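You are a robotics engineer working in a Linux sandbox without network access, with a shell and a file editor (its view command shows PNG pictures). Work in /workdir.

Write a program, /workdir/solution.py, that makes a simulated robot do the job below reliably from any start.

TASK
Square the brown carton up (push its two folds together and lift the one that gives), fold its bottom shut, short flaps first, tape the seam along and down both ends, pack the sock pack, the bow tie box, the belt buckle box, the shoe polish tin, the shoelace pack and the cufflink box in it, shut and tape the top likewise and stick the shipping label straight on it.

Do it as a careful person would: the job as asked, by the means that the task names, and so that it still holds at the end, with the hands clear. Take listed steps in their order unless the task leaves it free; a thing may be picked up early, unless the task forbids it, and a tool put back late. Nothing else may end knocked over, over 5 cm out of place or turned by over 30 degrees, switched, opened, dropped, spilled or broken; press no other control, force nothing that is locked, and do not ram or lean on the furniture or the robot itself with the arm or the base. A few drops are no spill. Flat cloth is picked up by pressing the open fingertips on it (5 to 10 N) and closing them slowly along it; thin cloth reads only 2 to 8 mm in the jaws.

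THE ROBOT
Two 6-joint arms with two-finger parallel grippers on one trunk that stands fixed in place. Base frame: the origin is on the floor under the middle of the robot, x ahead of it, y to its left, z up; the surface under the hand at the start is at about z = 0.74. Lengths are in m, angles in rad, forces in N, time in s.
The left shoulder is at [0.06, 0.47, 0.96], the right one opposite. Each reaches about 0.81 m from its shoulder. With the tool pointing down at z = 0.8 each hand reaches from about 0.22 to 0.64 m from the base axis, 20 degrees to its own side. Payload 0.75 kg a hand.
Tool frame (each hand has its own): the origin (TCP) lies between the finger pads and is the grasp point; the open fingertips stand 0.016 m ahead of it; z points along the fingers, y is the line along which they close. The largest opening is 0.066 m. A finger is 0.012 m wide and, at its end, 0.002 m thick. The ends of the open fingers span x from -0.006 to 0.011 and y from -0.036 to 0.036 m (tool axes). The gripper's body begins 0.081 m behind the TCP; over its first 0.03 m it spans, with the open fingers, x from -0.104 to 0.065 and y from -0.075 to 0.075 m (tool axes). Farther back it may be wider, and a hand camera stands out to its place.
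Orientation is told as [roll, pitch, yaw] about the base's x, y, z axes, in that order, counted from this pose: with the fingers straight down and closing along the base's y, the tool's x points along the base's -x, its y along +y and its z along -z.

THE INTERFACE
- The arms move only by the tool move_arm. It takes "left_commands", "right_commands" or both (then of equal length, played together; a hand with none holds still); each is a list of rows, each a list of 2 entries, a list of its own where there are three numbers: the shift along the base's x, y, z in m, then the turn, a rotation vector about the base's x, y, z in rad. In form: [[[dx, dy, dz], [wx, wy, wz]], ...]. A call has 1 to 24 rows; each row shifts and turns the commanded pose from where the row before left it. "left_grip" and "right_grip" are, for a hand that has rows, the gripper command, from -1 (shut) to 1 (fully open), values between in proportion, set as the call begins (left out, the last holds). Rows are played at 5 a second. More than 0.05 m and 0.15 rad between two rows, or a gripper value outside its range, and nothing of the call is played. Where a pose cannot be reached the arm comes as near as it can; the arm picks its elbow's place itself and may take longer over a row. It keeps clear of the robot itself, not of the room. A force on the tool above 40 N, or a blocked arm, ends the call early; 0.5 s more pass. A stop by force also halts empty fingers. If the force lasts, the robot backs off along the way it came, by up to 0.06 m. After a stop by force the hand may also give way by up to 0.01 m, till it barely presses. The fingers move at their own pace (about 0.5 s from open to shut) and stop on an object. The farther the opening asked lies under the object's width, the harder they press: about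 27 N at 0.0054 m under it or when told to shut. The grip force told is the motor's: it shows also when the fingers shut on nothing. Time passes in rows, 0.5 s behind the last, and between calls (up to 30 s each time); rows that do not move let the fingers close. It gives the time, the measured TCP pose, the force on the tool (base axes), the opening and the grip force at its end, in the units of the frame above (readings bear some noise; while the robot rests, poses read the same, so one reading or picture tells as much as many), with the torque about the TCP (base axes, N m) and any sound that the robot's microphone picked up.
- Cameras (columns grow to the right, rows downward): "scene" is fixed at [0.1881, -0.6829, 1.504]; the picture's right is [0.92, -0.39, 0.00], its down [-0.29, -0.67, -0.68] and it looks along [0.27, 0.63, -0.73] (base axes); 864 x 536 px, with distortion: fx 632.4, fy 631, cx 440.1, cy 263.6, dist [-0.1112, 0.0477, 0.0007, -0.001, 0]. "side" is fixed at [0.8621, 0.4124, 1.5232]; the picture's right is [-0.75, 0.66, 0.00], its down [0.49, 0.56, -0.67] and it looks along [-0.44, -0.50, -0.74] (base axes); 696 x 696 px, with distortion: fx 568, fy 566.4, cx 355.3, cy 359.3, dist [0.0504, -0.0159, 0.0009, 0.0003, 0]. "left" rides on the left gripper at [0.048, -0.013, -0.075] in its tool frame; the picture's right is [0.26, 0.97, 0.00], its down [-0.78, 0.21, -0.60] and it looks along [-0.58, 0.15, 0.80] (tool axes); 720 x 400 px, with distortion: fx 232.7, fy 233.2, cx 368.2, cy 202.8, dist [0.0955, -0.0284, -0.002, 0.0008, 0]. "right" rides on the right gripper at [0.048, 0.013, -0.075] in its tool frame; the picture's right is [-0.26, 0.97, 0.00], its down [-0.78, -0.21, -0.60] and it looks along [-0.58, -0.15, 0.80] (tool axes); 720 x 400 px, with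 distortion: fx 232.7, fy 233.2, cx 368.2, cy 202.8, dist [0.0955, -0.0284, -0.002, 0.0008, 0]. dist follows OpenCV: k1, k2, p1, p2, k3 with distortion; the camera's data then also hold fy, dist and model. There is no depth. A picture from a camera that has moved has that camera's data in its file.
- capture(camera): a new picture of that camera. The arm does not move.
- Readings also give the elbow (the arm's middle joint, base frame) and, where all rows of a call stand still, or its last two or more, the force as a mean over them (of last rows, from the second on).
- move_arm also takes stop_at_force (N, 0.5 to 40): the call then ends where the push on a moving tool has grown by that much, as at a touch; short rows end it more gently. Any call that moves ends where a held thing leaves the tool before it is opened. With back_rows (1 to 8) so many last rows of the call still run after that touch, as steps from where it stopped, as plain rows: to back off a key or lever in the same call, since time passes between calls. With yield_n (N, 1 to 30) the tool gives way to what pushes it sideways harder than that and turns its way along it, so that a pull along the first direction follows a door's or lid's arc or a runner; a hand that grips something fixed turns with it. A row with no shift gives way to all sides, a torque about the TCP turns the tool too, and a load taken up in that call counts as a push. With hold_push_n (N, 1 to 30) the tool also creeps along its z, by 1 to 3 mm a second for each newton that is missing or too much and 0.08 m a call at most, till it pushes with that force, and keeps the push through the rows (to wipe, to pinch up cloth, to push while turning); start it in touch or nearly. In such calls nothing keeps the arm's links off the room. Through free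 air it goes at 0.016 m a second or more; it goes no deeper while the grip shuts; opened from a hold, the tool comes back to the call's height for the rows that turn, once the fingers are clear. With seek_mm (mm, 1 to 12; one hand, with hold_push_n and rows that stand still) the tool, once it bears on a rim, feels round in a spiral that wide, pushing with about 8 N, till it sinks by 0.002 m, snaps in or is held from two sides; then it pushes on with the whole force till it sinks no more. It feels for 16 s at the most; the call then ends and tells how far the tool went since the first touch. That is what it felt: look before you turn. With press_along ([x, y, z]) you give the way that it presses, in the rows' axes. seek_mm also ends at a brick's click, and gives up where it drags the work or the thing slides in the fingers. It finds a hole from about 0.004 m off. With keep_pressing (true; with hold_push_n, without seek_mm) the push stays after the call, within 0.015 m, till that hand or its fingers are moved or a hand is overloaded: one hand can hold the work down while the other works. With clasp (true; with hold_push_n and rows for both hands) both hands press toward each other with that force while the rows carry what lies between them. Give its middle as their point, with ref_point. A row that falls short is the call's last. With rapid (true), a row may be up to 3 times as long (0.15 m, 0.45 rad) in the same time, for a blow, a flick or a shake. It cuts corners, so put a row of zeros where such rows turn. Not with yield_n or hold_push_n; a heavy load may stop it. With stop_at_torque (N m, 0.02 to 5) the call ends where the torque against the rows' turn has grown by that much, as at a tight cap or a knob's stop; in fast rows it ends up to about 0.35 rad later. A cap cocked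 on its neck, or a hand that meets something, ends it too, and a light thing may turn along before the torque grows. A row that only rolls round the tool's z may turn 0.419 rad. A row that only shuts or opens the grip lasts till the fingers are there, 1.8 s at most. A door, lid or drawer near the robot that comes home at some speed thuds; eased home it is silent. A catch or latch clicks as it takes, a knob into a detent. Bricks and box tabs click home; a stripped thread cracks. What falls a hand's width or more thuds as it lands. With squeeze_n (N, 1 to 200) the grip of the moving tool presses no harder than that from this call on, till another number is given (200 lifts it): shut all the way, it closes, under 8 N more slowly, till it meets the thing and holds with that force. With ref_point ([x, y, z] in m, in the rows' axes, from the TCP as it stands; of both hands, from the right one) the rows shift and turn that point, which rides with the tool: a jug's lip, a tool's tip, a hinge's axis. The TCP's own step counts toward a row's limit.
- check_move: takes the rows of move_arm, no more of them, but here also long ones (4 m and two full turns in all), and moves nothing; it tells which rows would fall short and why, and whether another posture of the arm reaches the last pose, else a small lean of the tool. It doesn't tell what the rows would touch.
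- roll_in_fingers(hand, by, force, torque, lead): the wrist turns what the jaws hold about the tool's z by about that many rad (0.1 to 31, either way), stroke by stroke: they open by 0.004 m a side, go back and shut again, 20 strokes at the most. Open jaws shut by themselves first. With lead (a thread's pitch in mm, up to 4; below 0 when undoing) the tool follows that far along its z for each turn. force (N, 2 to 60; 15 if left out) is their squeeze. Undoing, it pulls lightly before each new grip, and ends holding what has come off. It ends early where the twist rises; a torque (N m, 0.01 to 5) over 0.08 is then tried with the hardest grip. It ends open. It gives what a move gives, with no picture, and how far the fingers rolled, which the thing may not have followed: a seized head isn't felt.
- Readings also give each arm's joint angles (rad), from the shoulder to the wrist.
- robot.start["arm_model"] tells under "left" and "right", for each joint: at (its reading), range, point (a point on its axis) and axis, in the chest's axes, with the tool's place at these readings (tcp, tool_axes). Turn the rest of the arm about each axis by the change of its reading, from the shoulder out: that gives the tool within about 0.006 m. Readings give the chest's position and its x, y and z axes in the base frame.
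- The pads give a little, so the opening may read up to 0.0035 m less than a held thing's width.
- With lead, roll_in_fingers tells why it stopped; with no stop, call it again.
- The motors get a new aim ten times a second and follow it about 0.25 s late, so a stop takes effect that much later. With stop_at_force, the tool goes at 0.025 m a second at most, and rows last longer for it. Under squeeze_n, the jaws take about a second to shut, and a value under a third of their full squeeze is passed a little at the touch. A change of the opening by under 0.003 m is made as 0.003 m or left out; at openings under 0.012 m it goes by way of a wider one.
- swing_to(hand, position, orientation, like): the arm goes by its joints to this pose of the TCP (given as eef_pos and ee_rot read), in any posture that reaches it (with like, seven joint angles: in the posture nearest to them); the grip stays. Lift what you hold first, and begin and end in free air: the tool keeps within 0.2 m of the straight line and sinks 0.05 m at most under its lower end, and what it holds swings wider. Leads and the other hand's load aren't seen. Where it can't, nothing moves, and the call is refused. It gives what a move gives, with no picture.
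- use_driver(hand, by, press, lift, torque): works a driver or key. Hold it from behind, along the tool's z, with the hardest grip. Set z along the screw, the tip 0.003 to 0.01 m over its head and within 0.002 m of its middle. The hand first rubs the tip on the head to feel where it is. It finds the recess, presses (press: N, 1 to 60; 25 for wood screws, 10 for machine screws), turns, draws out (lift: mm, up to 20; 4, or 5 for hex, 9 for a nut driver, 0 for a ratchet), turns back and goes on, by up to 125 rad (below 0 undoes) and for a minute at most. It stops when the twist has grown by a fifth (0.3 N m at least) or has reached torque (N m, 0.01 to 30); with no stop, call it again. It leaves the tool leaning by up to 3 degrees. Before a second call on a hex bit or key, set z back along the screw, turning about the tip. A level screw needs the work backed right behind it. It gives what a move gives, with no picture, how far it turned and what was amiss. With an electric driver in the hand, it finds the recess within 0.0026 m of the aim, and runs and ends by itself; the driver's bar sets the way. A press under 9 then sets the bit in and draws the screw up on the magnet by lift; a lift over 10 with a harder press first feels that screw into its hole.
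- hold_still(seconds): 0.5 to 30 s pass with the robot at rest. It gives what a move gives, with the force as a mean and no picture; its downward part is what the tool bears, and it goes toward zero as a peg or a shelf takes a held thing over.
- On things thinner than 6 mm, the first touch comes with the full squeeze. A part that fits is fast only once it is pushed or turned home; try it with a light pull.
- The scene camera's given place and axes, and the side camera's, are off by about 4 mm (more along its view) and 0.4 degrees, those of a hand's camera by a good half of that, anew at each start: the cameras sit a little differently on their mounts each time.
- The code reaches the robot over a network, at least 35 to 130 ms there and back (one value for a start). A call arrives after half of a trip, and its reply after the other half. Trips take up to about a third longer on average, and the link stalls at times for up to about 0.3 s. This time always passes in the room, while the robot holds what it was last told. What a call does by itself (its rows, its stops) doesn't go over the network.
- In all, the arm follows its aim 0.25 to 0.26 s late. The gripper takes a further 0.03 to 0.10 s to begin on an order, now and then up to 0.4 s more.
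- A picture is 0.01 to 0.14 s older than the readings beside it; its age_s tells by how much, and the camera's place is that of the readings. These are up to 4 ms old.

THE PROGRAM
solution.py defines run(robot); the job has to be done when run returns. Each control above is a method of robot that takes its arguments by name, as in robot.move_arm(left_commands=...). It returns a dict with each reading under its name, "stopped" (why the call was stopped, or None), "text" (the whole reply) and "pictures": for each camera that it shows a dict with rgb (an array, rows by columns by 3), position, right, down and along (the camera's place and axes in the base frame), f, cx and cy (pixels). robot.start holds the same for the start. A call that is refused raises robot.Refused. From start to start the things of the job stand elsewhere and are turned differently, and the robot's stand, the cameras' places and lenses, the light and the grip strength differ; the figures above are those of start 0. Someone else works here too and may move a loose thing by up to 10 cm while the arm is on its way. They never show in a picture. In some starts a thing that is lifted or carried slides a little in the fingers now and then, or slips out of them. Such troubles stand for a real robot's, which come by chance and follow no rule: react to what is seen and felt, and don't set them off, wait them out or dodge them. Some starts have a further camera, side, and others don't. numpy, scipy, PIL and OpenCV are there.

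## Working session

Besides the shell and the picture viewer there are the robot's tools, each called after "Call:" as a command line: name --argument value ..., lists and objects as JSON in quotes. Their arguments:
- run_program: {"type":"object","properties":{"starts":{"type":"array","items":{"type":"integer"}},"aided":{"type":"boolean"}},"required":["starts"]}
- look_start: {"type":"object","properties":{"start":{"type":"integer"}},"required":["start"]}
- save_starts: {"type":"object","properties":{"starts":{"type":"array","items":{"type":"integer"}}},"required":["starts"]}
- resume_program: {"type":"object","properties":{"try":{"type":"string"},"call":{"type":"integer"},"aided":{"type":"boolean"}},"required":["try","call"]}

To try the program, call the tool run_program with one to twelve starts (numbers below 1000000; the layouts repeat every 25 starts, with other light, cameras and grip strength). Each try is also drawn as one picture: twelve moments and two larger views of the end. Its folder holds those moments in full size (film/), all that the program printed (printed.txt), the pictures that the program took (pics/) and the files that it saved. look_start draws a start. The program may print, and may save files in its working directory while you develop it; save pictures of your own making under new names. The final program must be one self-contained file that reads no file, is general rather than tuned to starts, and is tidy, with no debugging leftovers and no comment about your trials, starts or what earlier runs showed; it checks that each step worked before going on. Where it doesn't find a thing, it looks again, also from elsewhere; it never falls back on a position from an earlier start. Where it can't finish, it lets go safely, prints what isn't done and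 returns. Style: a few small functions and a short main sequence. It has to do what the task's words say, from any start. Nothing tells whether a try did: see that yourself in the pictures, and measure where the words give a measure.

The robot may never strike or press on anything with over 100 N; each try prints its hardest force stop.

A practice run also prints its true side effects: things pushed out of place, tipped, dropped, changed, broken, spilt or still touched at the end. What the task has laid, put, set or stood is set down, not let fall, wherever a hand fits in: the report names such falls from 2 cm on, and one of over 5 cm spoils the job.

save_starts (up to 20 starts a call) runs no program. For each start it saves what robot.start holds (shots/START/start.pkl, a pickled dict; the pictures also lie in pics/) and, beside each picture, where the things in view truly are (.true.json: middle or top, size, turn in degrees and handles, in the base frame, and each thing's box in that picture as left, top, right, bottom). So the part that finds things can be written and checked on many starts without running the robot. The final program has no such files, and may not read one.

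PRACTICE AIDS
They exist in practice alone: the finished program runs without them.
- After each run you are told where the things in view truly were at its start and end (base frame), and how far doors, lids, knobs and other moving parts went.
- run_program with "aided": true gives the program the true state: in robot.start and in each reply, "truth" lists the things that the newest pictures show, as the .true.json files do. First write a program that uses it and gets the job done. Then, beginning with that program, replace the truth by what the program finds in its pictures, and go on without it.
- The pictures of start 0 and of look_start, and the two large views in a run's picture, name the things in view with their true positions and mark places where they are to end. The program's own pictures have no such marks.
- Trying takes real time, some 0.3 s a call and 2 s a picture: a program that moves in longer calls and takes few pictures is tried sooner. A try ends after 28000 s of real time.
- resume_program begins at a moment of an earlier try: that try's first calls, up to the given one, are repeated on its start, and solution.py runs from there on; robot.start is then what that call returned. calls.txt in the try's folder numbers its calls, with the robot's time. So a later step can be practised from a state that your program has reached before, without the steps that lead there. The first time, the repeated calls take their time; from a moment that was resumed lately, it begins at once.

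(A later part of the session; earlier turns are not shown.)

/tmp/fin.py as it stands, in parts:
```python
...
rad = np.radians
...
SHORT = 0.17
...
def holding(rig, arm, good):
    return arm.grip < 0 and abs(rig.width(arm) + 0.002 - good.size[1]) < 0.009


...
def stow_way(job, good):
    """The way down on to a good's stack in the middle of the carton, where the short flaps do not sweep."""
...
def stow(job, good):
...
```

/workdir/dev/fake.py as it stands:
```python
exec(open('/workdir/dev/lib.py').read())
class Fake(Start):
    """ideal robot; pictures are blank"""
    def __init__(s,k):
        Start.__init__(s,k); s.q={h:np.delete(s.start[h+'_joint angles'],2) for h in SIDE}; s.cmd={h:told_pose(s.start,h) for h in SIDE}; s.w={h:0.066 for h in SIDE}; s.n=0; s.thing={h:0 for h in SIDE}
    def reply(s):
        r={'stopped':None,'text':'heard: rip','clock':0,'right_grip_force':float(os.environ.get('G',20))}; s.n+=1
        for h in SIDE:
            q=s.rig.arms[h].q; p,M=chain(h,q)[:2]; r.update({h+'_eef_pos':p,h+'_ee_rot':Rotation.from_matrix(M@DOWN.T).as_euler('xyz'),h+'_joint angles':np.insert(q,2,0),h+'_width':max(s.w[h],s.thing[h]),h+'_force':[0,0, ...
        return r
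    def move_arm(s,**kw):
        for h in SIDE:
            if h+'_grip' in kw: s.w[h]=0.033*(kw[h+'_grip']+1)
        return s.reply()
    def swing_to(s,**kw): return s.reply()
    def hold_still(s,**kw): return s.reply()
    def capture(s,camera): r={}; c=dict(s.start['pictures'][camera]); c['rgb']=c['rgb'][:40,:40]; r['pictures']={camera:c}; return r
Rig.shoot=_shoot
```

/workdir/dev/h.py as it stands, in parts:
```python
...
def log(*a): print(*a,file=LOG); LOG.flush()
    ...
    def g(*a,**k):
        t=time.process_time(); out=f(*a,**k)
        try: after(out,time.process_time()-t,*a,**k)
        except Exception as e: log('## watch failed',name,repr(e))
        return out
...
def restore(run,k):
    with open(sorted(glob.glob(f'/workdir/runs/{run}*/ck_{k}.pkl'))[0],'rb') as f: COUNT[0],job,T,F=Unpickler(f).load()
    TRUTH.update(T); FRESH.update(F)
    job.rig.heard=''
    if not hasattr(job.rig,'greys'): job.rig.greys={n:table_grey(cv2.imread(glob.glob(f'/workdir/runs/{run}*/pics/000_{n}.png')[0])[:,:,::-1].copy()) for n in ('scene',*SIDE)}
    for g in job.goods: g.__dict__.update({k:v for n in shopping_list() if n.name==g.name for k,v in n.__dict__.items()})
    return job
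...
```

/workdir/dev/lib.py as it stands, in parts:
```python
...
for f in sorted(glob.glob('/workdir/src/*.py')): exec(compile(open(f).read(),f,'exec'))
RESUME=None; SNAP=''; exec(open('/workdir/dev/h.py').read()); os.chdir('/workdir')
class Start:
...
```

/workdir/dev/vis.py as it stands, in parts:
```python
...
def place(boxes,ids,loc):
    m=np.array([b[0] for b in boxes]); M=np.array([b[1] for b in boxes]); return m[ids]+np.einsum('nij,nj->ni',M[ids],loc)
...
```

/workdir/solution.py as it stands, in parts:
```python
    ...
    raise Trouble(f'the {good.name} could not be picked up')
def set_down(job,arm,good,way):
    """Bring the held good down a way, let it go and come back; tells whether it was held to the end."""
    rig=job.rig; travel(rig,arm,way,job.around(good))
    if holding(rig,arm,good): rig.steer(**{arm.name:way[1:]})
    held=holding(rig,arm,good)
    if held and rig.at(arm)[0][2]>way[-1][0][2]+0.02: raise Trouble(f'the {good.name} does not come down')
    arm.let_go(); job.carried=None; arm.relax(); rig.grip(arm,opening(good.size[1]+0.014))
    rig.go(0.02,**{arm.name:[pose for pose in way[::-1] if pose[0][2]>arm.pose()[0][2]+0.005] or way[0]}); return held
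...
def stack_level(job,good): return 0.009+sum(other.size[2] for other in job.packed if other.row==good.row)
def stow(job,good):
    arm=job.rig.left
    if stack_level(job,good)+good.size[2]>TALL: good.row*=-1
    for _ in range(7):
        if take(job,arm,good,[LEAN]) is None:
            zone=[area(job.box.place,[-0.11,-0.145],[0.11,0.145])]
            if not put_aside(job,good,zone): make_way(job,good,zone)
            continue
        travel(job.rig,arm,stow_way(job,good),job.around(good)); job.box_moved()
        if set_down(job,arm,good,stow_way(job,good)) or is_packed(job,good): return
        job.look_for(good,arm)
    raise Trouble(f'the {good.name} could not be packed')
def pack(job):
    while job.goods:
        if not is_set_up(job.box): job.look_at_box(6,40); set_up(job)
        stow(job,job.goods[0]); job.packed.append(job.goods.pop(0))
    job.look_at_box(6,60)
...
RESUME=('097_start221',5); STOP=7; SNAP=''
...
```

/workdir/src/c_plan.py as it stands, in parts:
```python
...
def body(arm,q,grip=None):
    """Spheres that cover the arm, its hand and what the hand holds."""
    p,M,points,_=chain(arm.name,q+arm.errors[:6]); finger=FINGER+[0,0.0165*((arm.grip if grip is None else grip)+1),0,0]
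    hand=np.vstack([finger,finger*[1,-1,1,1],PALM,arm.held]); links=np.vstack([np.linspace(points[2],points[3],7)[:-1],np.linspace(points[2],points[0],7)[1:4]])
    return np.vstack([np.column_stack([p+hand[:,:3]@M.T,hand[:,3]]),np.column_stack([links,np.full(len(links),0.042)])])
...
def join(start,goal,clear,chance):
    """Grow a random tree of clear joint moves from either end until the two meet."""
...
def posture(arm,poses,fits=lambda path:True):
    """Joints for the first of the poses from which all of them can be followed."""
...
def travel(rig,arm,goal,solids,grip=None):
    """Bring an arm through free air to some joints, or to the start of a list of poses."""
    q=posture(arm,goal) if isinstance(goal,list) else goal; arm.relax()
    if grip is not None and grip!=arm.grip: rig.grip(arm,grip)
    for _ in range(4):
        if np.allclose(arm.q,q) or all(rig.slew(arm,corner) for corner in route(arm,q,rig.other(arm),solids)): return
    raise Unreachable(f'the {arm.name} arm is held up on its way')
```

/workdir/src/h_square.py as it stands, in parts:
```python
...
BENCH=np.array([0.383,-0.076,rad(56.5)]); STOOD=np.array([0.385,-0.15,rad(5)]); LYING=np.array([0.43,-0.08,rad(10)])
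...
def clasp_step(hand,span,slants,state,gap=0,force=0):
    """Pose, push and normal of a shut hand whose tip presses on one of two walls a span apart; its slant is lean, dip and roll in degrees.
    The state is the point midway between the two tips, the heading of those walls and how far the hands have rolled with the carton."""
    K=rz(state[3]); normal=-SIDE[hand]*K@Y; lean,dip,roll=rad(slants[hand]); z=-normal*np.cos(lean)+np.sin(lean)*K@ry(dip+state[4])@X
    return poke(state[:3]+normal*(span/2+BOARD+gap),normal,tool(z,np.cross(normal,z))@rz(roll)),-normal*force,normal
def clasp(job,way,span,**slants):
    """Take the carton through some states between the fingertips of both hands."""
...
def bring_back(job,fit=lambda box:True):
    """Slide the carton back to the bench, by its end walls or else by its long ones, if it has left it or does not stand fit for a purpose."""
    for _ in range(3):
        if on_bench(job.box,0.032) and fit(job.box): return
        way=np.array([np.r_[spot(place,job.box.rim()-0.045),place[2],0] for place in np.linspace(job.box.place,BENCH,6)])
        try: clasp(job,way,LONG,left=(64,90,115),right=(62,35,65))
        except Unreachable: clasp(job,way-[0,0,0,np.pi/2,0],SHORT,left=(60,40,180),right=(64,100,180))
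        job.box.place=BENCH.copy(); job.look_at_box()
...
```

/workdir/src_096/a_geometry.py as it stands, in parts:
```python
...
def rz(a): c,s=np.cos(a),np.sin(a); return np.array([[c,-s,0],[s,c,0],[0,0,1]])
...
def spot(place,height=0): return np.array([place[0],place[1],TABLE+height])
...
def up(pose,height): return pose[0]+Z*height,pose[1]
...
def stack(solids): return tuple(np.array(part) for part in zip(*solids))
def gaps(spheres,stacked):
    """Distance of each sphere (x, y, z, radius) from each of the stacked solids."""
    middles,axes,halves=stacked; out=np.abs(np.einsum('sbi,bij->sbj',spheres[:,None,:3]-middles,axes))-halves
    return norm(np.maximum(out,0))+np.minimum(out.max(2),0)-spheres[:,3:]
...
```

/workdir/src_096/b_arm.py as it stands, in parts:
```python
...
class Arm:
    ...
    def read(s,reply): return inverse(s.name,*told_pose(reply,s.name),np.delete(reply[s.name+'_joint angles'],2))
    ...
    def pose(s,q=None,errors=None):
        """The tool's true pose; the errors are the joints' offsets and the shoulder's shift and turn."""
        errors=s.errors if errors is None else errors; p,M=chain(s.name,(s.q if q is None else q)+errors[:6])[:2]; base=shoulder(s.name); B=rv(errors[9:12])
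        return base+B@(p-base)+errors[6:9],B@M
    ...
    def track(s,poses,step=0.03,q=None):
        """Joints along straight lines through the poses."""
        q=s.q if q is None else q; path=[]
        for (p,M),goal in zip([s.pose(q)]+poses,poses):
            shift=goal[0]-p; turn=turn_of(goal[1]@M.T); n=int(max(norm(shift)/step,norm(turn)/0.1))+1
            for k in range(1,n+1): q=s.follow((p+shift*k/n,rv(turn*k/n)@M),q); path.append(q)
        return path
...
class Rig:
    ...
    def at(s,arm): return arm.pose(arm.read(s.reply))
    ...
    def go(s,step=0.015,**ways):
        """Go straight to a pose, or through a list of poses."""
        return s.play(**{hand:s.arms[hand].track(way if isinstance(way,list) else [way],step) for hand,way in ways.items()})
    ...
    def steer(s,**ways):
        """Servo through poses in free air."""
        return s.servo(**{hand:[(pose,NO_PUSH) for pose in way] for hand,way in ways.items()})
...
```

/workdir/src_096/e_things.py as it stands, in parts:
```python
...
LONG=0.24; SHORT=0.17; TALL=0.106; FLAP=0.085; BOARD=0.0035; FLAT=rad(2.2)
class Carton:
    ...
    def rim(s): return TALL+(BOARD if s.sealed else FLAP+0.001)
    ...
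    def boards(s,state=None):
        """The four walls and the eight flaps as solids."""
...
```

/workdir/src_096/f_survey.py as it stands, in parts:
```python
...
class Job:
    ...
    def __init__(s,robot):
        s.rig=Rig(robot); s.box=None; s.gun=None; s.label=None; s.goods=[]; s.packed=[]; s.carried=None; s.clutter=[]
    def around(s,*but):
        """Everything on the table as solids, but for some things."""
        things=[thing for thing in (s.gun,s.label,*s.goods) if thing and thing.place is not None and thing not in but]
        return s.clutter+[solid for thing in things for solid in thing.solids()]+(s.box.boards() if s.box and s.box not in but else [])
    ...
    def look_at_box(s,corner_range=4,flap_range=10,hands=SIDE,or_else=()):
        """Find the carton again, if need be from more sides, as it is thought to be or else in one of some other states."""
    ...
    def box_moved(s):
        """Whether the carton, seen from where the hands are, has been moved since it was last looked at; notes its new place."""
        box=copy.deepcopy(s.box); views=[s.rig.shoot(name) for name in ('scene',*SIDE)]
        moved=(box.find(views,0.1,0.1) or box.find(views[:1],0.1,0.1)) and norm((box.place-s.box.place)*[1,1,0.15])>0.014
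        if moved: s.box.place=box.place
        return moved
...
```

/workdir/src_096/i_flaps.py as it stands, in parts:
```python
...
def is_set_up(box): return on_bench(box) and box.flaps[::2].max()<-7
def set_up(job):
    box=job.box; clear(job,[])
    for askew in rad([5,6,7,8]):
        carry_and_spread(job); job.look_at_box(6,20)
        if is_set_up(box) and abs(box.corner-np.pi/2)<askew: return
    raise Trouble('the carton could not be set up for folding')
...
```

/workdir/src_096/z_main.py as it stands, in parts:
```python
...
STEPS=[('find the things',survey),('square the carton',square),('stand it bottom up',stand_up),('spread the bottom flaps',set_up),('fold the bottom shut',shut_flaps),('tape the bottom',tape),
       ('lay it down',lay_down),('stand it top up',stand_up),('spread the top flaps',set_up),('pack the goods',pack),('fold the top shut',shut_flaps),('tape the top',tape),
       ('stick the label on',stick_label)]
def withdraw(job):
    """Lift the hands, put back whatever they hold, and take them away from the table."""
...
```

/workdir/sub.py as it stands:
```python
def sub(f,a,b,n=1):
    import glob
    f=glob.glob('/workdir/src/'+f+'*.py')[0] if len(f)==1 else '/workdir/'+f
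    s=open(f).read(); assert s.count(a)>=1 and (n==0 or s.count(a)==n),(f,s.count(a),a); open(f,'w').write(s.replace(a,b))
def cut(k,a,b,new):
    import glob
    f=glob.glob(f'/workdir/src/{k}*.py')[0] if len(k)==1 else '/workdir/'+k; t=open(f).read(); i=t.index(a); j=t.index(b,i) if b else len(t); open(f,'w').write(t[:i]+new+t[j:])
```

```bash
cd /workdir && ./rows 098 354 366; echo; ./rows 098 386 398; echo; ./rows 098 453 465
```

```text
354 capture right
## 354 box 185106 U .79 2s [.377 -.076] 55.9 c90 [54 98 51 98] ERR [0 -2 0] -.1 | ([.328, -.146, .879], -34.0, 90) wall 90 bot 52 97 52 94 top 2 . 0 .
## 354 moved False
355 m l at [.435 .03 .899] err [-2 1 3] w .0 F [-4.7, 4.8, 2.7]
355 m r at [.314 -.179 .899] err [-1 -2 -2] w .0 F [-4.9, -6.0, .1]
356 m l at [.431 .018 .898] err [0 -1 2] w .0 F [-3.3, 3.9, 3.1]
356 m r at [.321 -.167 .901] err [-1 0 -1] w .0 F [-4.5, -6.0, -.5]
357 m l at [.428 .016 .896] err [-1 0 -1] w .0 F [-4.8, 7.0, 1.6]
357 m r at [.323 -.164 .902] err [-1 0 0] w .0 F [-4.7, -6.2, 1.0]
358 m l at [.424 .012 .895] err [-2 -1 -2] push [-1.7 -2.5 -0.] w .0 F [-3.0, 7.8, 3.0]
358 m r at [.325 -.159 .902] err [-1 1 0] push [1.7 2.5 -0.] w .0 F [-6.3, -7.9, -.7]
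359 m l at [.426 .011 .896] err [0 -1 -1] push [-3.4 -5. -0.] w .0 F [-2.8, 9.9, 2.7]
359 m r at [.325 -.159 .902] err [-1 1 0] push [3.4 5. -0.] w .0 F [-6.9, -7.2, 1.1]
360 m l at [.412 .018 .897] err [0 0 0] push [-3.2 -5.1 -0.] w .0 F [1.6, -2.6, -3.4]
360 m r at [.319 -.157 .904] err [1 1 2] push [3.2 5.1 -0.] w .0 F [4.3, 2.7, -1.7]
361 m l at [.398 .024 .896] err [1 1 0] push [-3. -5.2 -0.] w .0 F [9.4, -2.3, -4.0]
361 m r at [.311 -.153 .903] err [1 1 1] push [3. 5.2 -0.] w .0 F [3.3, 1.1, -1.9]
362 m l at [.385 .031 .897] err [1 2 1] push [-2.9 -5.3 -0.] w .0 F [1.6, -1.3, -4.3]
362 m r at [.303 -.15 .902] err [1 1 0] push [2.9 5.3 -0.] w .0 F [3.8, 2.0, -2.8]
363 m l at [.371 .035 .897] err [2 1 0] push [-2.7 -5.4 -0.] w .0 F [9.3, -1.6, -3.9]
363 m r at [.292 -.146 .901] err [-2 1 -1] push [2.7 5.4 -0.] w .0 F [3.5, 3.2, -1.2]
364 m l at [.356 .04 .896] err [1 1 -1] push [-2.5 -5.4 -0.] w .0 F [9.8, -.6, -4.9]
364 m r at [.286 -.145 .901] err [1 -1 0] push [2.5 5.4 -0.] w .0 F [3.6, 2.6, -2.0]
365 m l at [.367 .074 .899] err [-2 2 2] w .0 F [4.4, -6.6, -5.3]
365 m r at [.266 -.179 .901] err [-2 0 -1] w .0 F [4.5, 6.4, -.4]
#x 365 clasp .17
366 s l at [.437 .149 .959] err [-1 1 2] w .0 F [.1, -1.9, -5.5]

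386 capture right
## 386 box 181838 U .78 3s [.372 -.083] 63.7 c87 [51 98 64 98] ERR [3 -2 0] -.3 | ([.327, -.157, .879], -26.0, 90) wall 88 bot 51 97 52 94 top 1 1 0 .
## 386 moved False
387 m l at [.414 .031 .898] err [-1 1 2] w .0 F [-3.2, 6.5, 3.6]
387 m r at [.321 -.191 .901] err [-2 0 -1] w .0 F [-5.7, -6.3, -.1]
388 m l at [.409 .019 .897] err [-2 0 1] w .0 F [-4.6, 7.0, 2.3]
388 m r at [.327 -.181 .901] err [-1 0 0] w .0 F [-5.4, -5.4, -.5]
389 m l at [.41 .017 .896] err [1 1 0] w .0 F [-3.6, 7.4, 4.1]
389 m r at [.33 -.178 .901] err [0 -1 0] w .0 F [-5.5, -6.2, -.5]
390 m l at [.405 .01 .895] err [-2 -2 -2] push [-1.3 -2.7 -0.] w .0 F [-4.0, 8.8, 3.2]
390 m r at [.332 -.173 .901] err [0 0 -1] push [1.3 2.7 -0.] w .0 F [-7.7, -9.2, -1.0]
391 m l at [.406 .011 .894] err [-1 -1 -2] push [-2.6 -5.4 -0.] w .0 F [-.6, 8.9, 1.4]
391 m r at [.331 -.173 .901] err [0 1 -1] push [2.6 5.4 -0.] w .0 F [-5.0, -9.3, -1.2]
392 m l at [.408 .001 .898] err [0 0 2] push [-3. -5.2 -0.] w .0 F [-3.7, 9.4, 2.4]
392 m r at [.32 -.177 .906] err [1 1 5] push [3. 5.2 -0.] w .0 F [6.7, 2.5, -1.1]
393 m l at [.41 -.012 .897] err [1 -1 1] push [-3.4 -4.9 -0.] w .0 F [-4.1, 1.8, 1.6]
393 m r at [.308 -.181 .902] err [0 0 0] push [3.4 4.9 -0.] w .0 F [5.1, .8, -1.5]
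394 m l at [.41 -.024 .897] err [0 0 1] push [-3.8 -4.7 -0.] w .0 F [-4.3, 9.8, 1.8]
394 m r at [.297 -.186 .902] err [2 -1 1] push [3.8 4.7 -0.] w .0 F [5.2, 1.1, -1.6]
395 m l at [.41 -.037 .896] err [0 0 0] push [-4.1 -4.4 -0.] w .0 F [-3.5, 9.7, 2.1]
395 m r at [.284 -.188 .902] err [0 1 1] push [4.1 4.4 -0.] w .0 F [4.4, 1.2, -1.6]
396 m l at [.409 -.05 .897] err [0 0 1] push [-4.4 -4. -0.] w .0 F [-4.4, 1.5, 1.5]
396 m r at [.273 -.192 .901] err [0 0 -1] push [4.4 4. -0.] w .0 F [2.8, 1.8, -1.7]
397 m l at [.435 -.025 .898] err [0 2 1] w .0 F [-5.4, 5.6, 1.1]
397 m r at [.243 -.219 .902] err [-2 -1 0] w .0 F [5.8, 4.2, -1.2]
#x 397 clasp .17
398 m l at [.507 -.019 .978] err [-1 0 3] w .0 F [2.0, -2.4, -3.2]

453 capture right
## 453 box 180306 U .81 2s [.379 -.074] 55.8 c87 [53 98 64 99] ERR [0 -3 0] -.2 | ([.327, -.141, .879], -34.0, 90) wall 88 bot 51 96 51 94 top 0 1 2 -
## 453 moved False
454 m l at [.438 .033 .897] err [-1 0 1] w .0 F [-5.1, 5.1, 3.6]
454 m r at [.317 -.176 .899] err [-1 -3 -2] w .0 F [-4.5, -6.6, -.5]
455 m l at [.433 .023 .897] err [0 0 1] w .0 F [-5.6, 7.1, 2.2]
455 m r at [.324 -.163 .901] err [0 0 -1] w .0 F [-4.6, -6.1, .0]
456 m l at [.432 .02 .897] err [1 1 0] w .0 F [-6.1, 6.9, 2.5]
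456 m r at [.326 -.161 .902] err [0 0 0] w .0 F [-4.6, -5.7, -1.3]
457 m l at [.426 .014 .897] err [-2 -2 1] push [-1.7 -2.5 -0.] w .0 F [-4.1, 8.5, 1.9]
457 m r at [.328 -.158 .901] err [0 -1 0] push [1.7 2.5 -0.] w .0 F [-7.6, -8.8, 1.1]
458 m l at [.428 .014 .899] err [0 -2 2] push [-3.3 -5. -0.] w .0 F [-.3, 5.2, 3.4]
458 m r at [.329 -.157 .902] err [1 1 0] push [3.3 5. -0.] w .0 F [-3.3, -4.7, 2.3]
459 m l at [.431 .026 .895] err [-4 1 -2] push [-3.1 -5.1 -0.] w .0 F [9.3, -4.2, -3.7]
459 m r at [.342 -.151 .903] err [-1 1 1] push [3.1 5.1 -0.] w .0 F [-1.1, -9.2, .0]
460 m l at [.44 .035 .894] err [-1 0 -2] push [-2.9 -5.2 -0.] w .0 F [9.3, -3.1, -3.9]
460 m r at [.356 -.144 .902] err [-1 2 1] push [2.9 5.2 -0.] w .0 F [-1.4, -9.7, -.4]
461 m l at [.447 .044 .897] err [-1 0 1] push [-2.7 -5.4 -0.] w .0 F [9.5, -3.5, -3.8]
461 m r at [.37 -.139 .902] err [-1 1 0] push [2.7 5.4 -0.] w .0 F [-1.5, -9.4, -.3]
462 m l at [.455 .053 .896] err [1 0 0] push [-2.5 -5.5 -0.] w .0 F [8.4, -1.7, -6.5]
462 m r at [.384 -.132 .902] err [-1 1 0] push [2.5 5.5 -0.] w .0 F [-11.1, -9.3, .3]
463 m l at [.461 .061 .896] err [1 0 0] push [-2.3 -5.6 -0.] w .0 F [7.7, -1.7, -3.0]
463 m r at [.4 -.128 .901] err [1 -1 -1] push [2.3 5.6 -0.] w .0 F [-1.2, -11.3, .2]
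464 m l at [.472 .097 .897] err [-1 4 0] w .0 F [6.1, -5.2, -4.6]
464 m r at [.382 -.16 .902] err [-3 1 1] w .0 F [7.7, 7.9, -2.5]
#x 464 clasp .17
465 s l at [.553 .198 .982] err [-2 1 3] w .0 F [.7, -1.5, -4.9]
```

```bash
cd /workdir && cat > /tmp/cov.py <<'E'
exec(open('/workdir/dev/fake.py').read())
import itertools
job=restore('097_start221',11); rig=job.rig; box=job.box; print(box.place,box.flaps,box.rim())
shifts=[np.array([x,y,rad(h)]) for x,y,h in [(-.03,0,0),(-.06,0,0),(-.09,0,0),(-.04,.05,0),(-.04,-.05,0),(-.05,0,20),(-.05,0,-20),(-.03,.08,10),(-.07,.05,-10),(-.07,-.05,10),(0,.08,0),(-.02,.04,25),(-.02,.04,-25)]]
def ok(hand,slant,shift,span=SHORT):
    arm=rig.arms[hand]; b=copy.deepcopy(box); b.place=BENCH+shift
    way=np.array([np.r_[spot(place,box.rim()-0.045),place[2],0] for place in np.linspace(b.place,BENCH,6)])-[0,0,0,np.pi/2*(span==SHORT),0]
    try: q=posture(arm,[clasp_step(hand,span,{hand:slant},*w)[0] for w in [(way[0],0.035),(way[0],0)]+[(s,0) for s in way]])
    except Unreachable: return 0
    return 1
print('end',[ok('left',(64,90,115),s,LONG)*ok('right',(62,35,65),s,LONG) for s in shifts])
for hand,leans,dips in (('left',(50,60,68),(20,40,60)),('right',(50,64),(80,100,120))):
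    res=[]
    for slant in itertools.product(leans,dips,(65,90,115,150,180,210,245,270,295)):
        r=[ok(hand,slant,s) for s in shifts]; res.append((sum(r),slant,''.join(map(str,r))))
    print(hand,*sorted(res,reverse=True)[:22],sep='\n')
E
OMP_NUM_THREADS=1 timeout 550 python3 /tmp/cov.py
```

```text
[ 0.381 -0.072  0.976] [53.959 94.21  52.58  95.556] 0.1095
end [0, 0, 0, 0, 0, 0, 1, 0, 0, 0, 1, 0, 1]
left
(13, (68, 60, 210), '1111111111111')
(13, (68, 60, 180), '1111111111111')
(13, (68, 60, 150), '1111111111111')
(13, (68, 60, 115), '1111111111111')
(13, (68, 60, 90), '1111111111111')
(13, (68, 60, 65), '1111111111111')
(13, (68, 40, 210), '1111111111111')
(13, (68, 40, 180), '1111111111111')
(13, (68, 40, 150), '1111111111111')
(13, (68, 40, 115), '1111111111111')
(13, (68, 40, 90), '1111111111111')
(13, (68, 40, 65), '1111111111111')
(13, (68, 20, 295), '1111111111111')
(13, (68, 20, 180), '1111111111111')
(13, (68, 20, 150), '1111111111111')
(13, (68, 20, 115), '1111111111111')
(13, (68, 20, 90), '1111111111111')
(13, (68, 20, 65), '1111111111111')
(13, (60, 60, 295), '1111111111111')
(13, (60, 60, 270), '1111111111111')
(13, (60, 60, 245), '1111111111111')
(13, (60, 60, 210), '1111111111111')
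right
(13, (64, 120, 295), '1111111111111')
(13, (64, 120, 210), '1111111111111')
(13, (64, 120, 180), '1111111111111')
(13, (64, 120, 150), '1111111111111')
(13, (64, 120, 115), '1111111111111')
(13, (64, 100, 270), '1111111111111')
(13, (64, 100, 245), '1111111111111')
(13, (64, 100, 210), '1111111111111')
(13, (64, 100, 180), '1111111111111')
(13, (64, 100, 150), '1111111111111')
(13, (64, 100, 115), '1111111111111')
(13, (64, 100, 90), '1111111111111')
(13, (64, 100, 65), '1111111111111')
(12, (64, 120, 270), '1111110111111')
(12, (64, 120, 245), '1111110111111')
(12, (64, 120, 90), '1111110111111')
(12, (64, 120, 65), '1111110111111')
(12, (64, 80, 210), '1101111111111')
(11, (64, 100, 295), '1111110111110')
(11, (64, 80, 245), '1111110101111')
(11, (50, 120, 150), '1111110101111')
(10, (64, 80, 270), '1101110101111')
```

```bash
cd /workdir && cat > /tmp/cov2.py <<'E'
exec(open('/workdir/dev/fake.py').read())
import itertools
job=restore('097_start221',11); rig=job.rig; box=job.box
shifts=[np.array([x,y,rad(h)]) for x,y,h in [(-.03,0,0),(-.06,0,0),(-.09,0,0),(-.04,.05,0),(-.04,-.05,0),(-.05,0,20),(-.05,0,-20),(-.03,.08,10),(-.07,.05,-10),(-.07,-.05,10),(0,.08,0),(-.02,.04,25),(-.02,.04,-25)]]
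def ok(hand,slant,shift,span=SHORT):
    arm=rig.arms[hand]; b=copy.deepcopy(box); b.place=BENCH+shift
    way=np.array([np.r_[spot(place,box.rim()-0.045),place[2],0] for place in np.linspace(b.place,BENCH,6)])-[0,0,0,np.pi/2*(span==SHORT),0]
    poses=[clasp_step(hand,span,{hand:slant},*w)[0] for w in [(way[0],0.035),(way[0],0)]+[(s,0) for s in way]]
    try: q=posture(arm,poses)
    except Unreachable: return None
    path=arm.track(poses[1:],q=q); q1=arm.track(poses[1:2],q=q)[-1]; B=body(arm,q1,-1); G=gaps(B,stack(b.boards())).min(1)
    return G[12:].min(),G[[2,3,4,5,8,9,10,11]].min(),min(abs(q[4]) for q in path),min(q[2] for q in path),B[12:,2].min()-0.74-0.03
print('end',ok('left',(64,90,115),np.zeros(3),LONG),ok('right',(62,35,65),np.zeros(3),LONG))
for hand,leans,dips in (('left',(54,60,66),(40,60)),('right',(58,64),(100,120))):
    for slant in itertools.product(leans,dips,(65,90,115,180)):
        r=[ok(hand,slant,s) for s in shifts]; g=np.array([x for x in r if x]); print(hand,slant,len(g),np.round(g.min(0),3) if len(g) else '')
E
OMP_NUM_THREADS=1 timeout 550 python3 /tmp/cov2.py
```

```text
end (np.float64(0.005503178480419792), np.float64(0.000981173305162543), np.float64(0.5738916638647331), np.float64(1.6882319627391857), np.float64(0.11028130521882742)) (np.float64(-0.006302545209097243), np.float64(-0.007491104432599014), np.float64(0.9630893379024293), np.float64(1.6104574181839901), np.float64(0.013789494772036975))
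left (54, 40, 65) 13 [ 0.022 -0.     0.433  1.342  0.057]
left (54, 40, 90) 13 [ 0.014 -0.003  0.428  1.349  0.05 ]
left (54, 40, 115) 13 [ 0.001 -0.001  0.431  1.348  0.046]
left (54, 40, 180) 13 [0.018 0.005 0.435 1.353 0.051]
left (54, 60, 65) 13 [ 0.026 -0.     0.185  1.061  0.075]
left (54, 60, 90) 13 [ 0.034 -0.003  0.181  1.069  0.082]
left (54, 60, 115) 13 [ 0.026 -0.001  0.235  1.067  0.073]
left (54, 60, 180) 13 [0.037 0.005 0.235 1.076 0.082]
left (60, 40, 65) 13 [ 0.013 -0.004  0.347  1.442  0.064]
left (60, 40, 90) 13 [ 0.007 -0.007  0.344  1.449  0.054]
left (60, 40, 115) 13 [-0.006 -0.005  0.346  1.448  0.051]
left (60, 40, 180) 13 [0.007 0.002 0.351 1.453 0.054]
left (60, 60, 65) 13 [ 0.019 -0.004  0.051  1.159  0.084]
left (60, 60, 90) 13 [ 0.027 -0.007  0.053  1.165  0.086]
left (60, 60, 115) 13 [ 0.019 -0.005  0.054  1.164  0.079]
left (60, 60, 180) 13 [0.029 0.002 0.101 1.172 0.089]
left (66, 40, 65) 13 [ 0.003 -0.007  0.239  1.529  0.067]
left (66, 40, 90) 13 [-0.001 -0.01   0.235  1.535  0.057]
left (66, 40, 115) 13 [-0.013 -0.008  0.237  1.533  0.055]
left (66, 40, 180) 13 [-0.004 -0.003  0.241  1.538  0.057]
left (66, 60, 65) 13 [ 0.012 -0.007  0.035  1.241  0.092]
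left (66, 60, 90) 13 [ 0.019 -0.01   0.041  1.247  0.091]
left (66, 60, 115) 13 [ 0.012 -0.008  0.038  1.245  0.085]
left (66, 60, 180) 13 [ 0.021 -0.001  0.035  1.252  0.094]
right (58, 100, 65) 11 [ 0.028 -0.004  0.004  1.994  0.083]
right (58, 100, 90) 9 [ 0.03  -0.007  0.176  1.987  0.085]
right (58, 100, 115) 9 [ 0.028 -0.006  0.177  1.99   0.09 ]
right (58, 100, 180) 10 [0.035 0.001 0.165 1.987 0.082]
right (58, 120, 65) 11 [ 0.014 -0.004  0.27   1.804  0.069]
right (58, 120, 90) 9 [ 0.019 -0.007  0.562  1.797  0.074]
right (58, 120, 115) 13 [ 0.011 -0.006  0.268  1.8    0.066]
right (58, 120, 180) 11 [0.029 0.001 0.271 1.796 0.076]
right (64, 100, 65) 13 [ 0.024 -0.008  0.119  1.924  0.093]
right (64, 100, 90) 13 [ 0.023 -0.011  0.122  1.916  0.095]
right (64, 100, 115) 13 [ 0.021 -0.009  0.122  1.92   0.097]
right (64, 100, 180) 13 [ 0.03  -0.002  0.12   1.917  0.092]
right (64, 120, 65) 12 [ 0.006 -0.008  0.255  1.724  0.078]
right (64, 120, 90) 12 [ 0.012 -0.011  0.255  1.716  0.078]
right (64, 120, 115) 13 [ 0.004 -0.009  0.255  1.719  0.072]
right (64, 120, 180) 13 [ 0.018 -0.003  0.258  1.716  0.081]
```

```bash
cd /workdir && cat > dev/x4.py <<'E'
FORCE=[6]; _step=clasp_step
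def clasp_step(hand,span,slants,state,gap=0,force=0): return _step(hand,span,slants,state,gap,force*FORCE[0]/6)
def displace(job,goal,force,**slants):
    way=np.array([np.r_[spot(place,job.box.rim()-0.045),place[2],0] for place in np.linspace(job.box.place,goal,6)]); FORCE[0]=force; before=job.box.place.copy()
    clasp(job,way-[0,0,0,np.pi/2,0],SHORT,**slants); FORCE[0]=6
    job.box.place=goal.copy(); job.look_at_box(); K=rz(goal[2]); log('#x',COUNT[0],force,slants,'asked',(goal-before)@K,'off',(job.box.place-goal)@K)
def experiment(job):
    there=BENCH+[-0.05,0.02,0]
    for goal,force,l,r in ((there,6,(54,40,65),(64,100,65)),(BENCH,6,(54,40,65),(64,100,65)),(there,6,(60,40,180),(64,100,180)),(BENCH,6,(60,40,180),(64,100,180)),(there,10,(60,40,180),(64,100,180)),(BENCH,10,(60,40,180),(64,100,180)),(there,10,(54,40,65),(64,100,65)),(BENCH,10,(54,40,65),(64,100,65))):
        try: displace(job,goal,force,left=l,right=r)
        except Trouble as e: log('#x',COUNT[0],'trouble',e); withdraw(job); job.look_at_box(10,30)
STEPS.insert(RESUME[1],('x',experiment))
E
EXP=dev/x4.py ./mk 12 097_start221 11 && echo ok
```

```text
ok
```

Call:
resume_program --try "097_start221" --call 857 --aided true

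```text
start 221: the program ran to its end; ended at 2132 s after 284 calls; force stops 0; side effects: none; picture: runs/099_start221/film.png
truly, at the start (base frame, m): brown carton middle [0.431, -0.093, 0.742], turned -87.0 degrees; sock pack middle [0.293, 0.097, 0.759], turned -100.0 degrees; brown carton inside top [0.384, -0.095, 0.828], turned -87.0 degrees; bow tie box middle [0.39, 0.114, 0.753], turned -89.0 degrees; belt buckle box middle [0.376, 0.227, 0.752], turned -101.0 degrees; shoe polish tin middle [0.463, 0.222, 0.751], turned -121.0 degrees; shoelace pack middle [0.492, 0.114, 0.75], turned -88.0 degrees; cufflink box middle [0.298, 0.201, 0.755], turned -76.0 degrees; shipping label middle [0.589, 0.131, 0.815], turned -61.0 degrees; small sail middle [0.355, 0.331, 0.779], turned -90.0 degrees; topmast middle [0.49, 0.305, 0.783], turned -70.0 degrees; small sail middle [0.355, 0.386, 0.779], turned -90.0 degrees; brown carton left bottom flap middle [0.337, -0.063, 0.749], turned to 0.0 degrees (shut 90.0, open 0.0); brown carton front bottom flap middle [0.335, -0.098, 0.742], turned to 0.0 degrees (shut 90.0, open 0.0); topmast middle [0.49, 0.365, 0.783], turned -80.0 degrees; brown carton left wall middle [0.429, -0.058, 0.749], turned to 2.0 degrees (shut 90.0, open 0.0)
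truly, at the end (base frame, m): brown carton middle [0.419, -0.003, 0.795], turned -31.0 degrees; sock pack middle [0.396, -0.047, 0.766], turned 148.0 degrees; bow tie box middle [0.359, -0.109, 0.76], turned -31.0 degrees; belt buckle box middle [0.396, -0.047, 0.797], turned 149.0 degrees; shoe polish tin middle [0.401, -0.05, 0.82], turned 119.0 degrees; shoelace pack middle [0.36, -0.107, 0.783], turned 148.0 degrees; cufflink box middle [0.36, -0.11, 0.808], turned -121.0 degrees; shipping label middle [0.589, 0.131, 0.815], turned -61.0 degrees; lifeboat middle [0.305, 0.715, 0.748], turned -100.0 degrees; ship cabin middle [0.32, 0.865, 0.759], turned -82.0 degrees; model cannon middle [0.306, 0.582, 0.751], turned -115.0 degrees; large sail middle [0.355, 0.981, 0.784], turned -90.0 degrees; ship hull middle [0.5, 0.695, 0.791], turned -90.0 degrees; small sail middle [0.355, 0.441, 0.779], turned -90.0 degrees; sail stand middle [0.355, 1.035, 0.775], turned -90.0 degrees
truly, parts that move: brown carton left bottom flap turns from 90 (shut) to 0 (open) degrees: 0 at the start, 0 to 97.2 on the way, 89.7 at the end; brown carton front bottom flap turns from 90 (shut) to 0 (open) degrees: 0 at the start, 0 to 90.7 on the way, 89.9 at the end; brown carton left wall turns from 90 (shut) to 0 (open) degrees: 2 at the start, 2 to 89.9 on the way, 89.6 at the end; brown carton back bottom flap turns from 90 (shut) to 0 (open) degrees: 51.6 at the start, 51.6 to 90.6 on the way, 89.9 at the end; brown carton back wall turns from 90 (shut) to 0 (open) degrees: 90.1 at the start, 90.1 to 90.4 on the way, 90.4 at the end; brown carton right bottom flap turns from 90 (shut) to 0 (open) degrees: 94.3 at the start, 89.7 to 96.2 on the way, 89.7 at the end; brown carton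 back top flap turns from 90 (shut) to 0 (open) degrees: 0.2 at the start, -39.1 to 90.5 on the way, 51.1 at the end; brown carton right wall turns from 90 (shut) to 0 (open) degrees: 89.9 at the start, 89.6 to 89.9 on the way, 89.6 at the end
done 11
```

```bash
cd /workdir && grep -a "^#x\|!!\|TROUBLE" runs/099_start221/log.txt | cut -c1-220 | head -60
```

```text
#x 892 6 {'left': (54, 40, 65), 'right': (64, 100, 65)} asked [-0.014  0.049  0.01 ] off [-0.003  0.002  0.04 ]
#x 930 6 {'left': (54, 40, 65), 'right': (64, 100, 65)} asked [ 0.014 -0.054 -0.04 ] off [-0.005  0.003  0.016]
#x 964 6 {'left': (60, 40, 180), 'right': (64, 100, 180)} asked [-0.005  0.05  -0.016] off [ 0.002 -0.049  0.049]
#x 998 6 {'left': (60, 40, 180), 'right': (64, 100, 180)} asked [ 0.009 -0.004 -0.049] off [-0.001  0.004  0.012]
#x 1032 10 {'left': (60, 40, 180), 'right': (64, 100, 180)} asked [-0.01   0.049 -0.012] off [ 0.002 -0.048  0.072]
#x 1066 10 {'left': (60, 40, 180), 'right': (64, 100, 180)} asked [ 0.009 -0.005 -0.072] off [-0.004  0.004 -0.026]
#x 1104 10 {'left': (54, 40, 65), 'right': (64, 100, 65)} asked [-0.006  0.048  0.026] off [-0.003  0.004  0.06 ]
#x 1141 10 {'left': (54, 40, 65), 'right': (64, 100, 65)} asked [ 0.014 -0.057 -0.06 ] off [-0.006  0.002  0.039]
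```

```bash
cd /workdir && python3 - <<'E'
exec(open('/workdir/sub.py').read())
sub('h','left=(60,40,180),right=(64,100,180)','left=(54,40,65),right=(64,100,65)')
sub('f','s.packed=[]; s.carried=None;','s.packed=[]; s.shaken=False; s.carried=None;')
sub('g','''def set_down(job,arm,good,way):
    """Bring the held good down a way, let it go and come back; tells whether it was held to the end."""
    rig=job.rig; travel(rig,arm,way,job.around(good))
    if holding(rig,arm,good): rig.steer(**{arm.name:way[1:]})
''','''def feel_down(rig,arm,pose,most):
    """Go on down from a pose, that far at the most, until the hand stops following."""
    for depth in np.arange(0.008,most,0.008):
        if not rig.go(**{arm.name:up(pose,-depth)}) or rig.at(arm)[0][2]>pose[0][2]-depth+0.005: rig.go(**{arm.name:up(pose,0.008-depth)}); break
def set_down(job,arm,good,way,doubt=0):
    """Bring the held good down a way, whose end may be too high by some doubt, let it go and come back; tells whether it was held to the end."""
    rig=job.rig; travel(rig,arm,way,job.around(good))
    if holding(rig,arm,good) and rig.steer(**{arm.name:way[1:]}): feel_down(rig,arm,way[-1],doubt)
''')
sub('g','''def stow(job,good):
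    arm=job.rig.left
''','''def stow(job,good):
    """Put a good on its stack, and feel for the stack's top if that may have slid since the carton was shaken."""
    arm=job.rig.left
''')
sub('g','''job.around(good)); job.box_moved()
        if set_down(job,arm,good,stow_way(job,good)) or''','''job.around(good)); job.shaken|=bool(job.box_moved())
        if set_down(job,arm,good,stow_way(job,good),job.shaken*(stack_level(job,good)-0.005)) or''')
sub('g','if not is_set_up(job.box): job.look_at_box(6,40); set_up(job)','if not is_set_up(job.box): job.look_at_box(6,40); set_up(job); job.shaken=True')
sub('dev/h.py',"    job.rig.heard=''\n","    job.rig.heard=''; job.__dict__.setdefault('shaken',False)\n")
E
cat > dev/x5.py <<'E'
_level=stack_level
def stack_level(job,good): return _level(job,good)+0.028*(good.name[:4] in ('shoe','belt') and 'tin' not in good.name)
def experiment(job): job.shaken=True
STEPS.insert(RESUME[1],('x',experiment))
E
EXP=dev/x5.py ./mk 11 097_start221 9 && echo ok
```

```text
ok
```

Call:
resume_program --try "097_start221" --call 592 --aided true

```text
start 221: the program ran to its end; ended at 1480 s after 204 calls; force stops 0; side effects: none; picture: runs/100_start221/film.png
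truly, at the start (base frame, m): brown carton middle [0.431, -0.093, 0.742], turned -87.0 degrees; sock pack middle [0.293, 0.097, 0.759], turned -100.0 degrees; brown carton inside top [0.384, -0.095, 0.828], turned -87.0 degrees; bow tie box middle [0.39, 0.114, 0.753], turned -89.0 degrees; belt buckle box middle [0.376, 0.227, 0.752], turned -101.0 degrees; shoe polish tin middle [0.463, 0.222, 0.751], turned -121.0 degrees; shoelace pack middle [0.492, 0.114, 0.75], turned -88.0 degrees; cufflink box middle [0.298, 0.201, 0.755], turned -76.0 degrees; shipping label middle [0.589, 0.131, 0.815], turned -61.0 degrees; small sail middle [0.355, 0.331, 0.779], turned -90.0 degrees; topmast middle [0.49, 0.305, 0.783], turned -70.0 degrees; small sail middle [0.355, 0.386, 0.779], turned -90.0 degrees; brown carton left bottom flap middle [0.337, -0.063, 0.749], turned to 0.0 degrees (shut 90.0, open 0.0); brown carton front bottom flap middle [0.335, -0.098, 0.742], turned to 0.0 degrees (shut 90.0, open 0.0); topmast middle [0.49, 0.365, 0.783], turned -80.0 degrees; brown carton left wall middle [0.429, -0.058, 0.749], turned to 2.0 degrees (shut 90.0, open 0.0)
truly, at the end (base frame, m): brown carton middle [0.429, -0.001, 0.795], turned -34.0 degrees; sock pack middle [0.403, -0.045, 0.766], turned 145.0 degrees; bow tie box middle [0.358, -0.103, 0.76], turned -35.0 degrees; belt buckle box middle [0.399, -0.048, 0.797], turned 144.0 degrees; shoe polish tin middle [0.401, -0.047, 0.82], turned 112.0 degrees; shoelace pack middle [0.362, -0.103, 0.783], turned 145.0 degrees; cufflink box middle [0.362, -0.104, 0.808], turned -125.0 degrees; shipping label middle [0.589, 0.131, 0.815], turned -61.0 degrees; lifeboat middle [0.305, 0.715, 0.748], turned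 -100.0 degrees; ship cabin middle [0.32, 0.865, 0.759], turned -82.0 degrees; model cannon middle [0.306, 0.582, 0.751], turned -115.0 degrees; large sail middle [0.355, 0.981, 0.784], turned -90.0 degrees; ship hull middle [0.5, 0.695, 0.791], turned -90.0 degrees; sail stand middle [0.355, 1.035, 0.775], turned -90.0 degrees; small sail middle [0.355, 0.441, 0.779], turned -90.0 degrees
truly, parts that move: brown carton left bottom flap turns from 90 (shut) to 0 (open) degrees: 0 at the start, 0 to 97.5 on the way, 89.9 at the end; brown carton front bottom flap turns from 90 (shut) to 0 (open) degrees: 0 at the start, 0 to 90.7 on the way, 90.2 at the end; brown carton left wall turns from 90 (shut) to 0 (open) degrees: 2 at the start, 2 to 89.9 on the way, 89.6 at the end; brown carton back bottom flap turns from 90 (shut) to 0 (open) degrees: 51.6 at the start, 51.6 to 90.6 on the way, 90.1 at the end; brown carton back wall turns from 90 (shut) to 0 (open) degrees: 90.1 at the start, 90.1 to 90.4 on the way, 90.4 at the end; brown carton right bottom flap turns from 90 (shut) to 0 (open) degrees: 94.3 at the start, 89.9 to 96.3 on the way, 89.9 at the end; brown carton back top flap turns from 90 (shut) to 0 (open) degrees: 0.2 at the start, -38.9 to 1.1 on the way, -17.3 at the end; brown carton right wall turns from 90 (shut) to 0 (open) degrees: 89.9 at the start, 89.6 to 89.9 on the way, 89.6 at the end
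done 10
```

```bash
cd /workdir && ./rows 100 592 800 | grep -a -B11 "set_down" | grep -av "^## .* box\|capture\|moved" | cut -c1-100
```

```text
632 m l at [.362 -.097 .885] err [-2 0 0] w .0459 F [.0, -1.3, 3.0]
633 m l at [.363 -.097 .808] err [-1 0 2] w .0459 F [.2, -1.3, 3.0]
634 m l at [.363 -.098 .786] err [-1 -1 2] w .0459 F [-.6, .6, 4.6]
635 m l at [.362 -.096 .782] err [-2 1 -2] w .0619 F [1.3, -3.3, 2.1]
636 m l at [.364 -.096 .989] err [0 0 2] w .0619 F [-.1, -1.5, -4.6]
--
657 m l at [.396 -.051 .9] err [1 2 4] w .0481 F [-6.9, 14.3, -.9]
658 m l at [.397 -.049 .817] err [2 3 -1] w .0481 F [.5, -1.1, 2.8]
659 m l at [.396 -.051 .798] err [1 1 3] w .0481 F [-6.5, 11.7, 7.8]
660 m l at [.396 -.049 .794] err [1 4 -2] w .0641 F [-4.2, 6.8, 2.1]
661 m l at [.396 -.049 .997] err [1 4 -2] w .0641 F [6.8, -13.3, -.3]
## 661 set_down True sock pack 0s
--
682 m l at [.361 -.097 .904] err [-1 3 1] w .0322 F [-5.8, 14.2, -.5]
683 m l at [.363 -.098 .853] err [1 1 0] w .0322 F [.8, -1.8, 2.8]
684 m l at [.363 -.098 .829] err [1 1 -1] w .0322 F [.8, .6, 2.6]
685 m l at [.363 -.098 .821] err [1 2 0] w .0322 F [-.6, .9, 2.7]
686 m l at [.364 -.098 .813] err [1 2 0] w .0322 F [.2, -.1, 3.5]
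687 m l at [.364 -.098 .806] err [2 1 0] w .0322 F [.8, -.9, 2.8]
688 m l at [.364 -.098 .798] err [1 2 1] w .0322 F [-2.7, 6.0, 3.9]
689 m l at [.365 -.1 .798] err [3 -1 9] w .0322 F [1.0, 1.3, 9.5]
690 m l at [.363 -.099 .798] err [1 0 1] w .0322 F [5.5, -8.5, -4.7]
691 m l at [.362 -.099 .8] err [-1 1 3] w .0482 F [5.8, -13.9, -5.2]
692 m l at [.361 -.098 .98] err [-1 2 1] w .0482 F [.2, -1.3, -4.7]
## 692 set_down True shoelace pack 0s
--
713 m l at [.399 -.044 .914] err [1 3 0] w .049 F [-4.2, 7.3, -.4]
714 m l at [.401 -.043 .869] err [2 4 0] w .049 F [.3, -1.4, 2.7]
715 m l at [.4 -.044 .845] err [2 3 -1] w .049 F [2.1, -.6, 2.4]
716 m l at [.399 -.044 .833] err [1 4 -5] w .049 F [-2.1, 7.0, .7]
717 m l at [.4 -.046 .827] err [2 2 -3] w .049 F [.8, .6, 3.2]
718 m l at [.4 -.046 .819] err [1 1 -3] w .049 F [.7, -1.3, 3.0]
719 m l at [.399 -.047 .816] err [1 0 2] w .049 F [-1.8, 1.9, 5.8]
720 m l at [.397 -.052 .814] err [-1 -4 9] w .049 F [-2.0, 1.4, 8.8]
721 m l at [.397 -.05 .815] err [-2 -3 1] w .049 F [-.3, .5, -4.2]
722 m l at [.401 -.047 .819] err [3 0 5] w .0641 F [5.2, -11.7, -4.3]
723 m l at [.4 -.044 .985] err [2 3 2] w .0641 F [1.9, -1.8, -5.5]
--
747 m l at [.362 -.099 .911] err [0 1 2] w .049 F [-7.5, 17.2, -2.7]
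748 m l at [.363 -.096 .852] err [1 4 -2] w .049 F [1.4, -.9, 3.3]
749 m l at [.363 -.099 .831] err [1 2 0] w .049 F [1.3, -1.8, 3.8]
750 m l at [.364 -.1 .829] err [2 0 6] w .049 F [.4, -1.3, 9.2]
751 m l at [.364 -.1 .832] err [2 0 2] w .049 F [-1.7, 1.8, -4.0]
752 m l at [.364 -.101 .836] err [2 0 6] w .058 F [6.7, -17.0, -3.8]
753 m l at [.362 -.097 .988] err [1 3 0] w .058 F [7.6, -15.2, 2.8]
--
775 m l at [.398 -.043 .906] err [-1 3 -2] w .0511 F [-7.3, 12.6, -.6]
776 m l at [.401 -.043 .864] err [2 2 2] w .0511 F [1.2, -.8, 3.4]
777 m l at [.402 -.045 .84] err [2 1 1] w .0511 F [1.1, -2.2, 3.6]
778 m l at [.401 -.046 .834] err [2 0 3] w .0511 F [1.5, -1.2, 6.3]
779 m l at [.401 -.049 .833] err [2 -3 11] w .0511 F [.6, -1.3, 9.8]
780 m l at [.4 -.048 .835] err [0 -2 4] w .0511 F [-2.8, 3.7, -4.2]
781 m l at [.4 -.046 .835] err [0 0 4] w .0661 F [4.2, -1.1, -5.0]
782 m l at [.402 -.042 .982] err [2 3 2] w .0661 F [1.0, -2.1, -4.2]
## 782 set_down True shoe polish tin 0s
```

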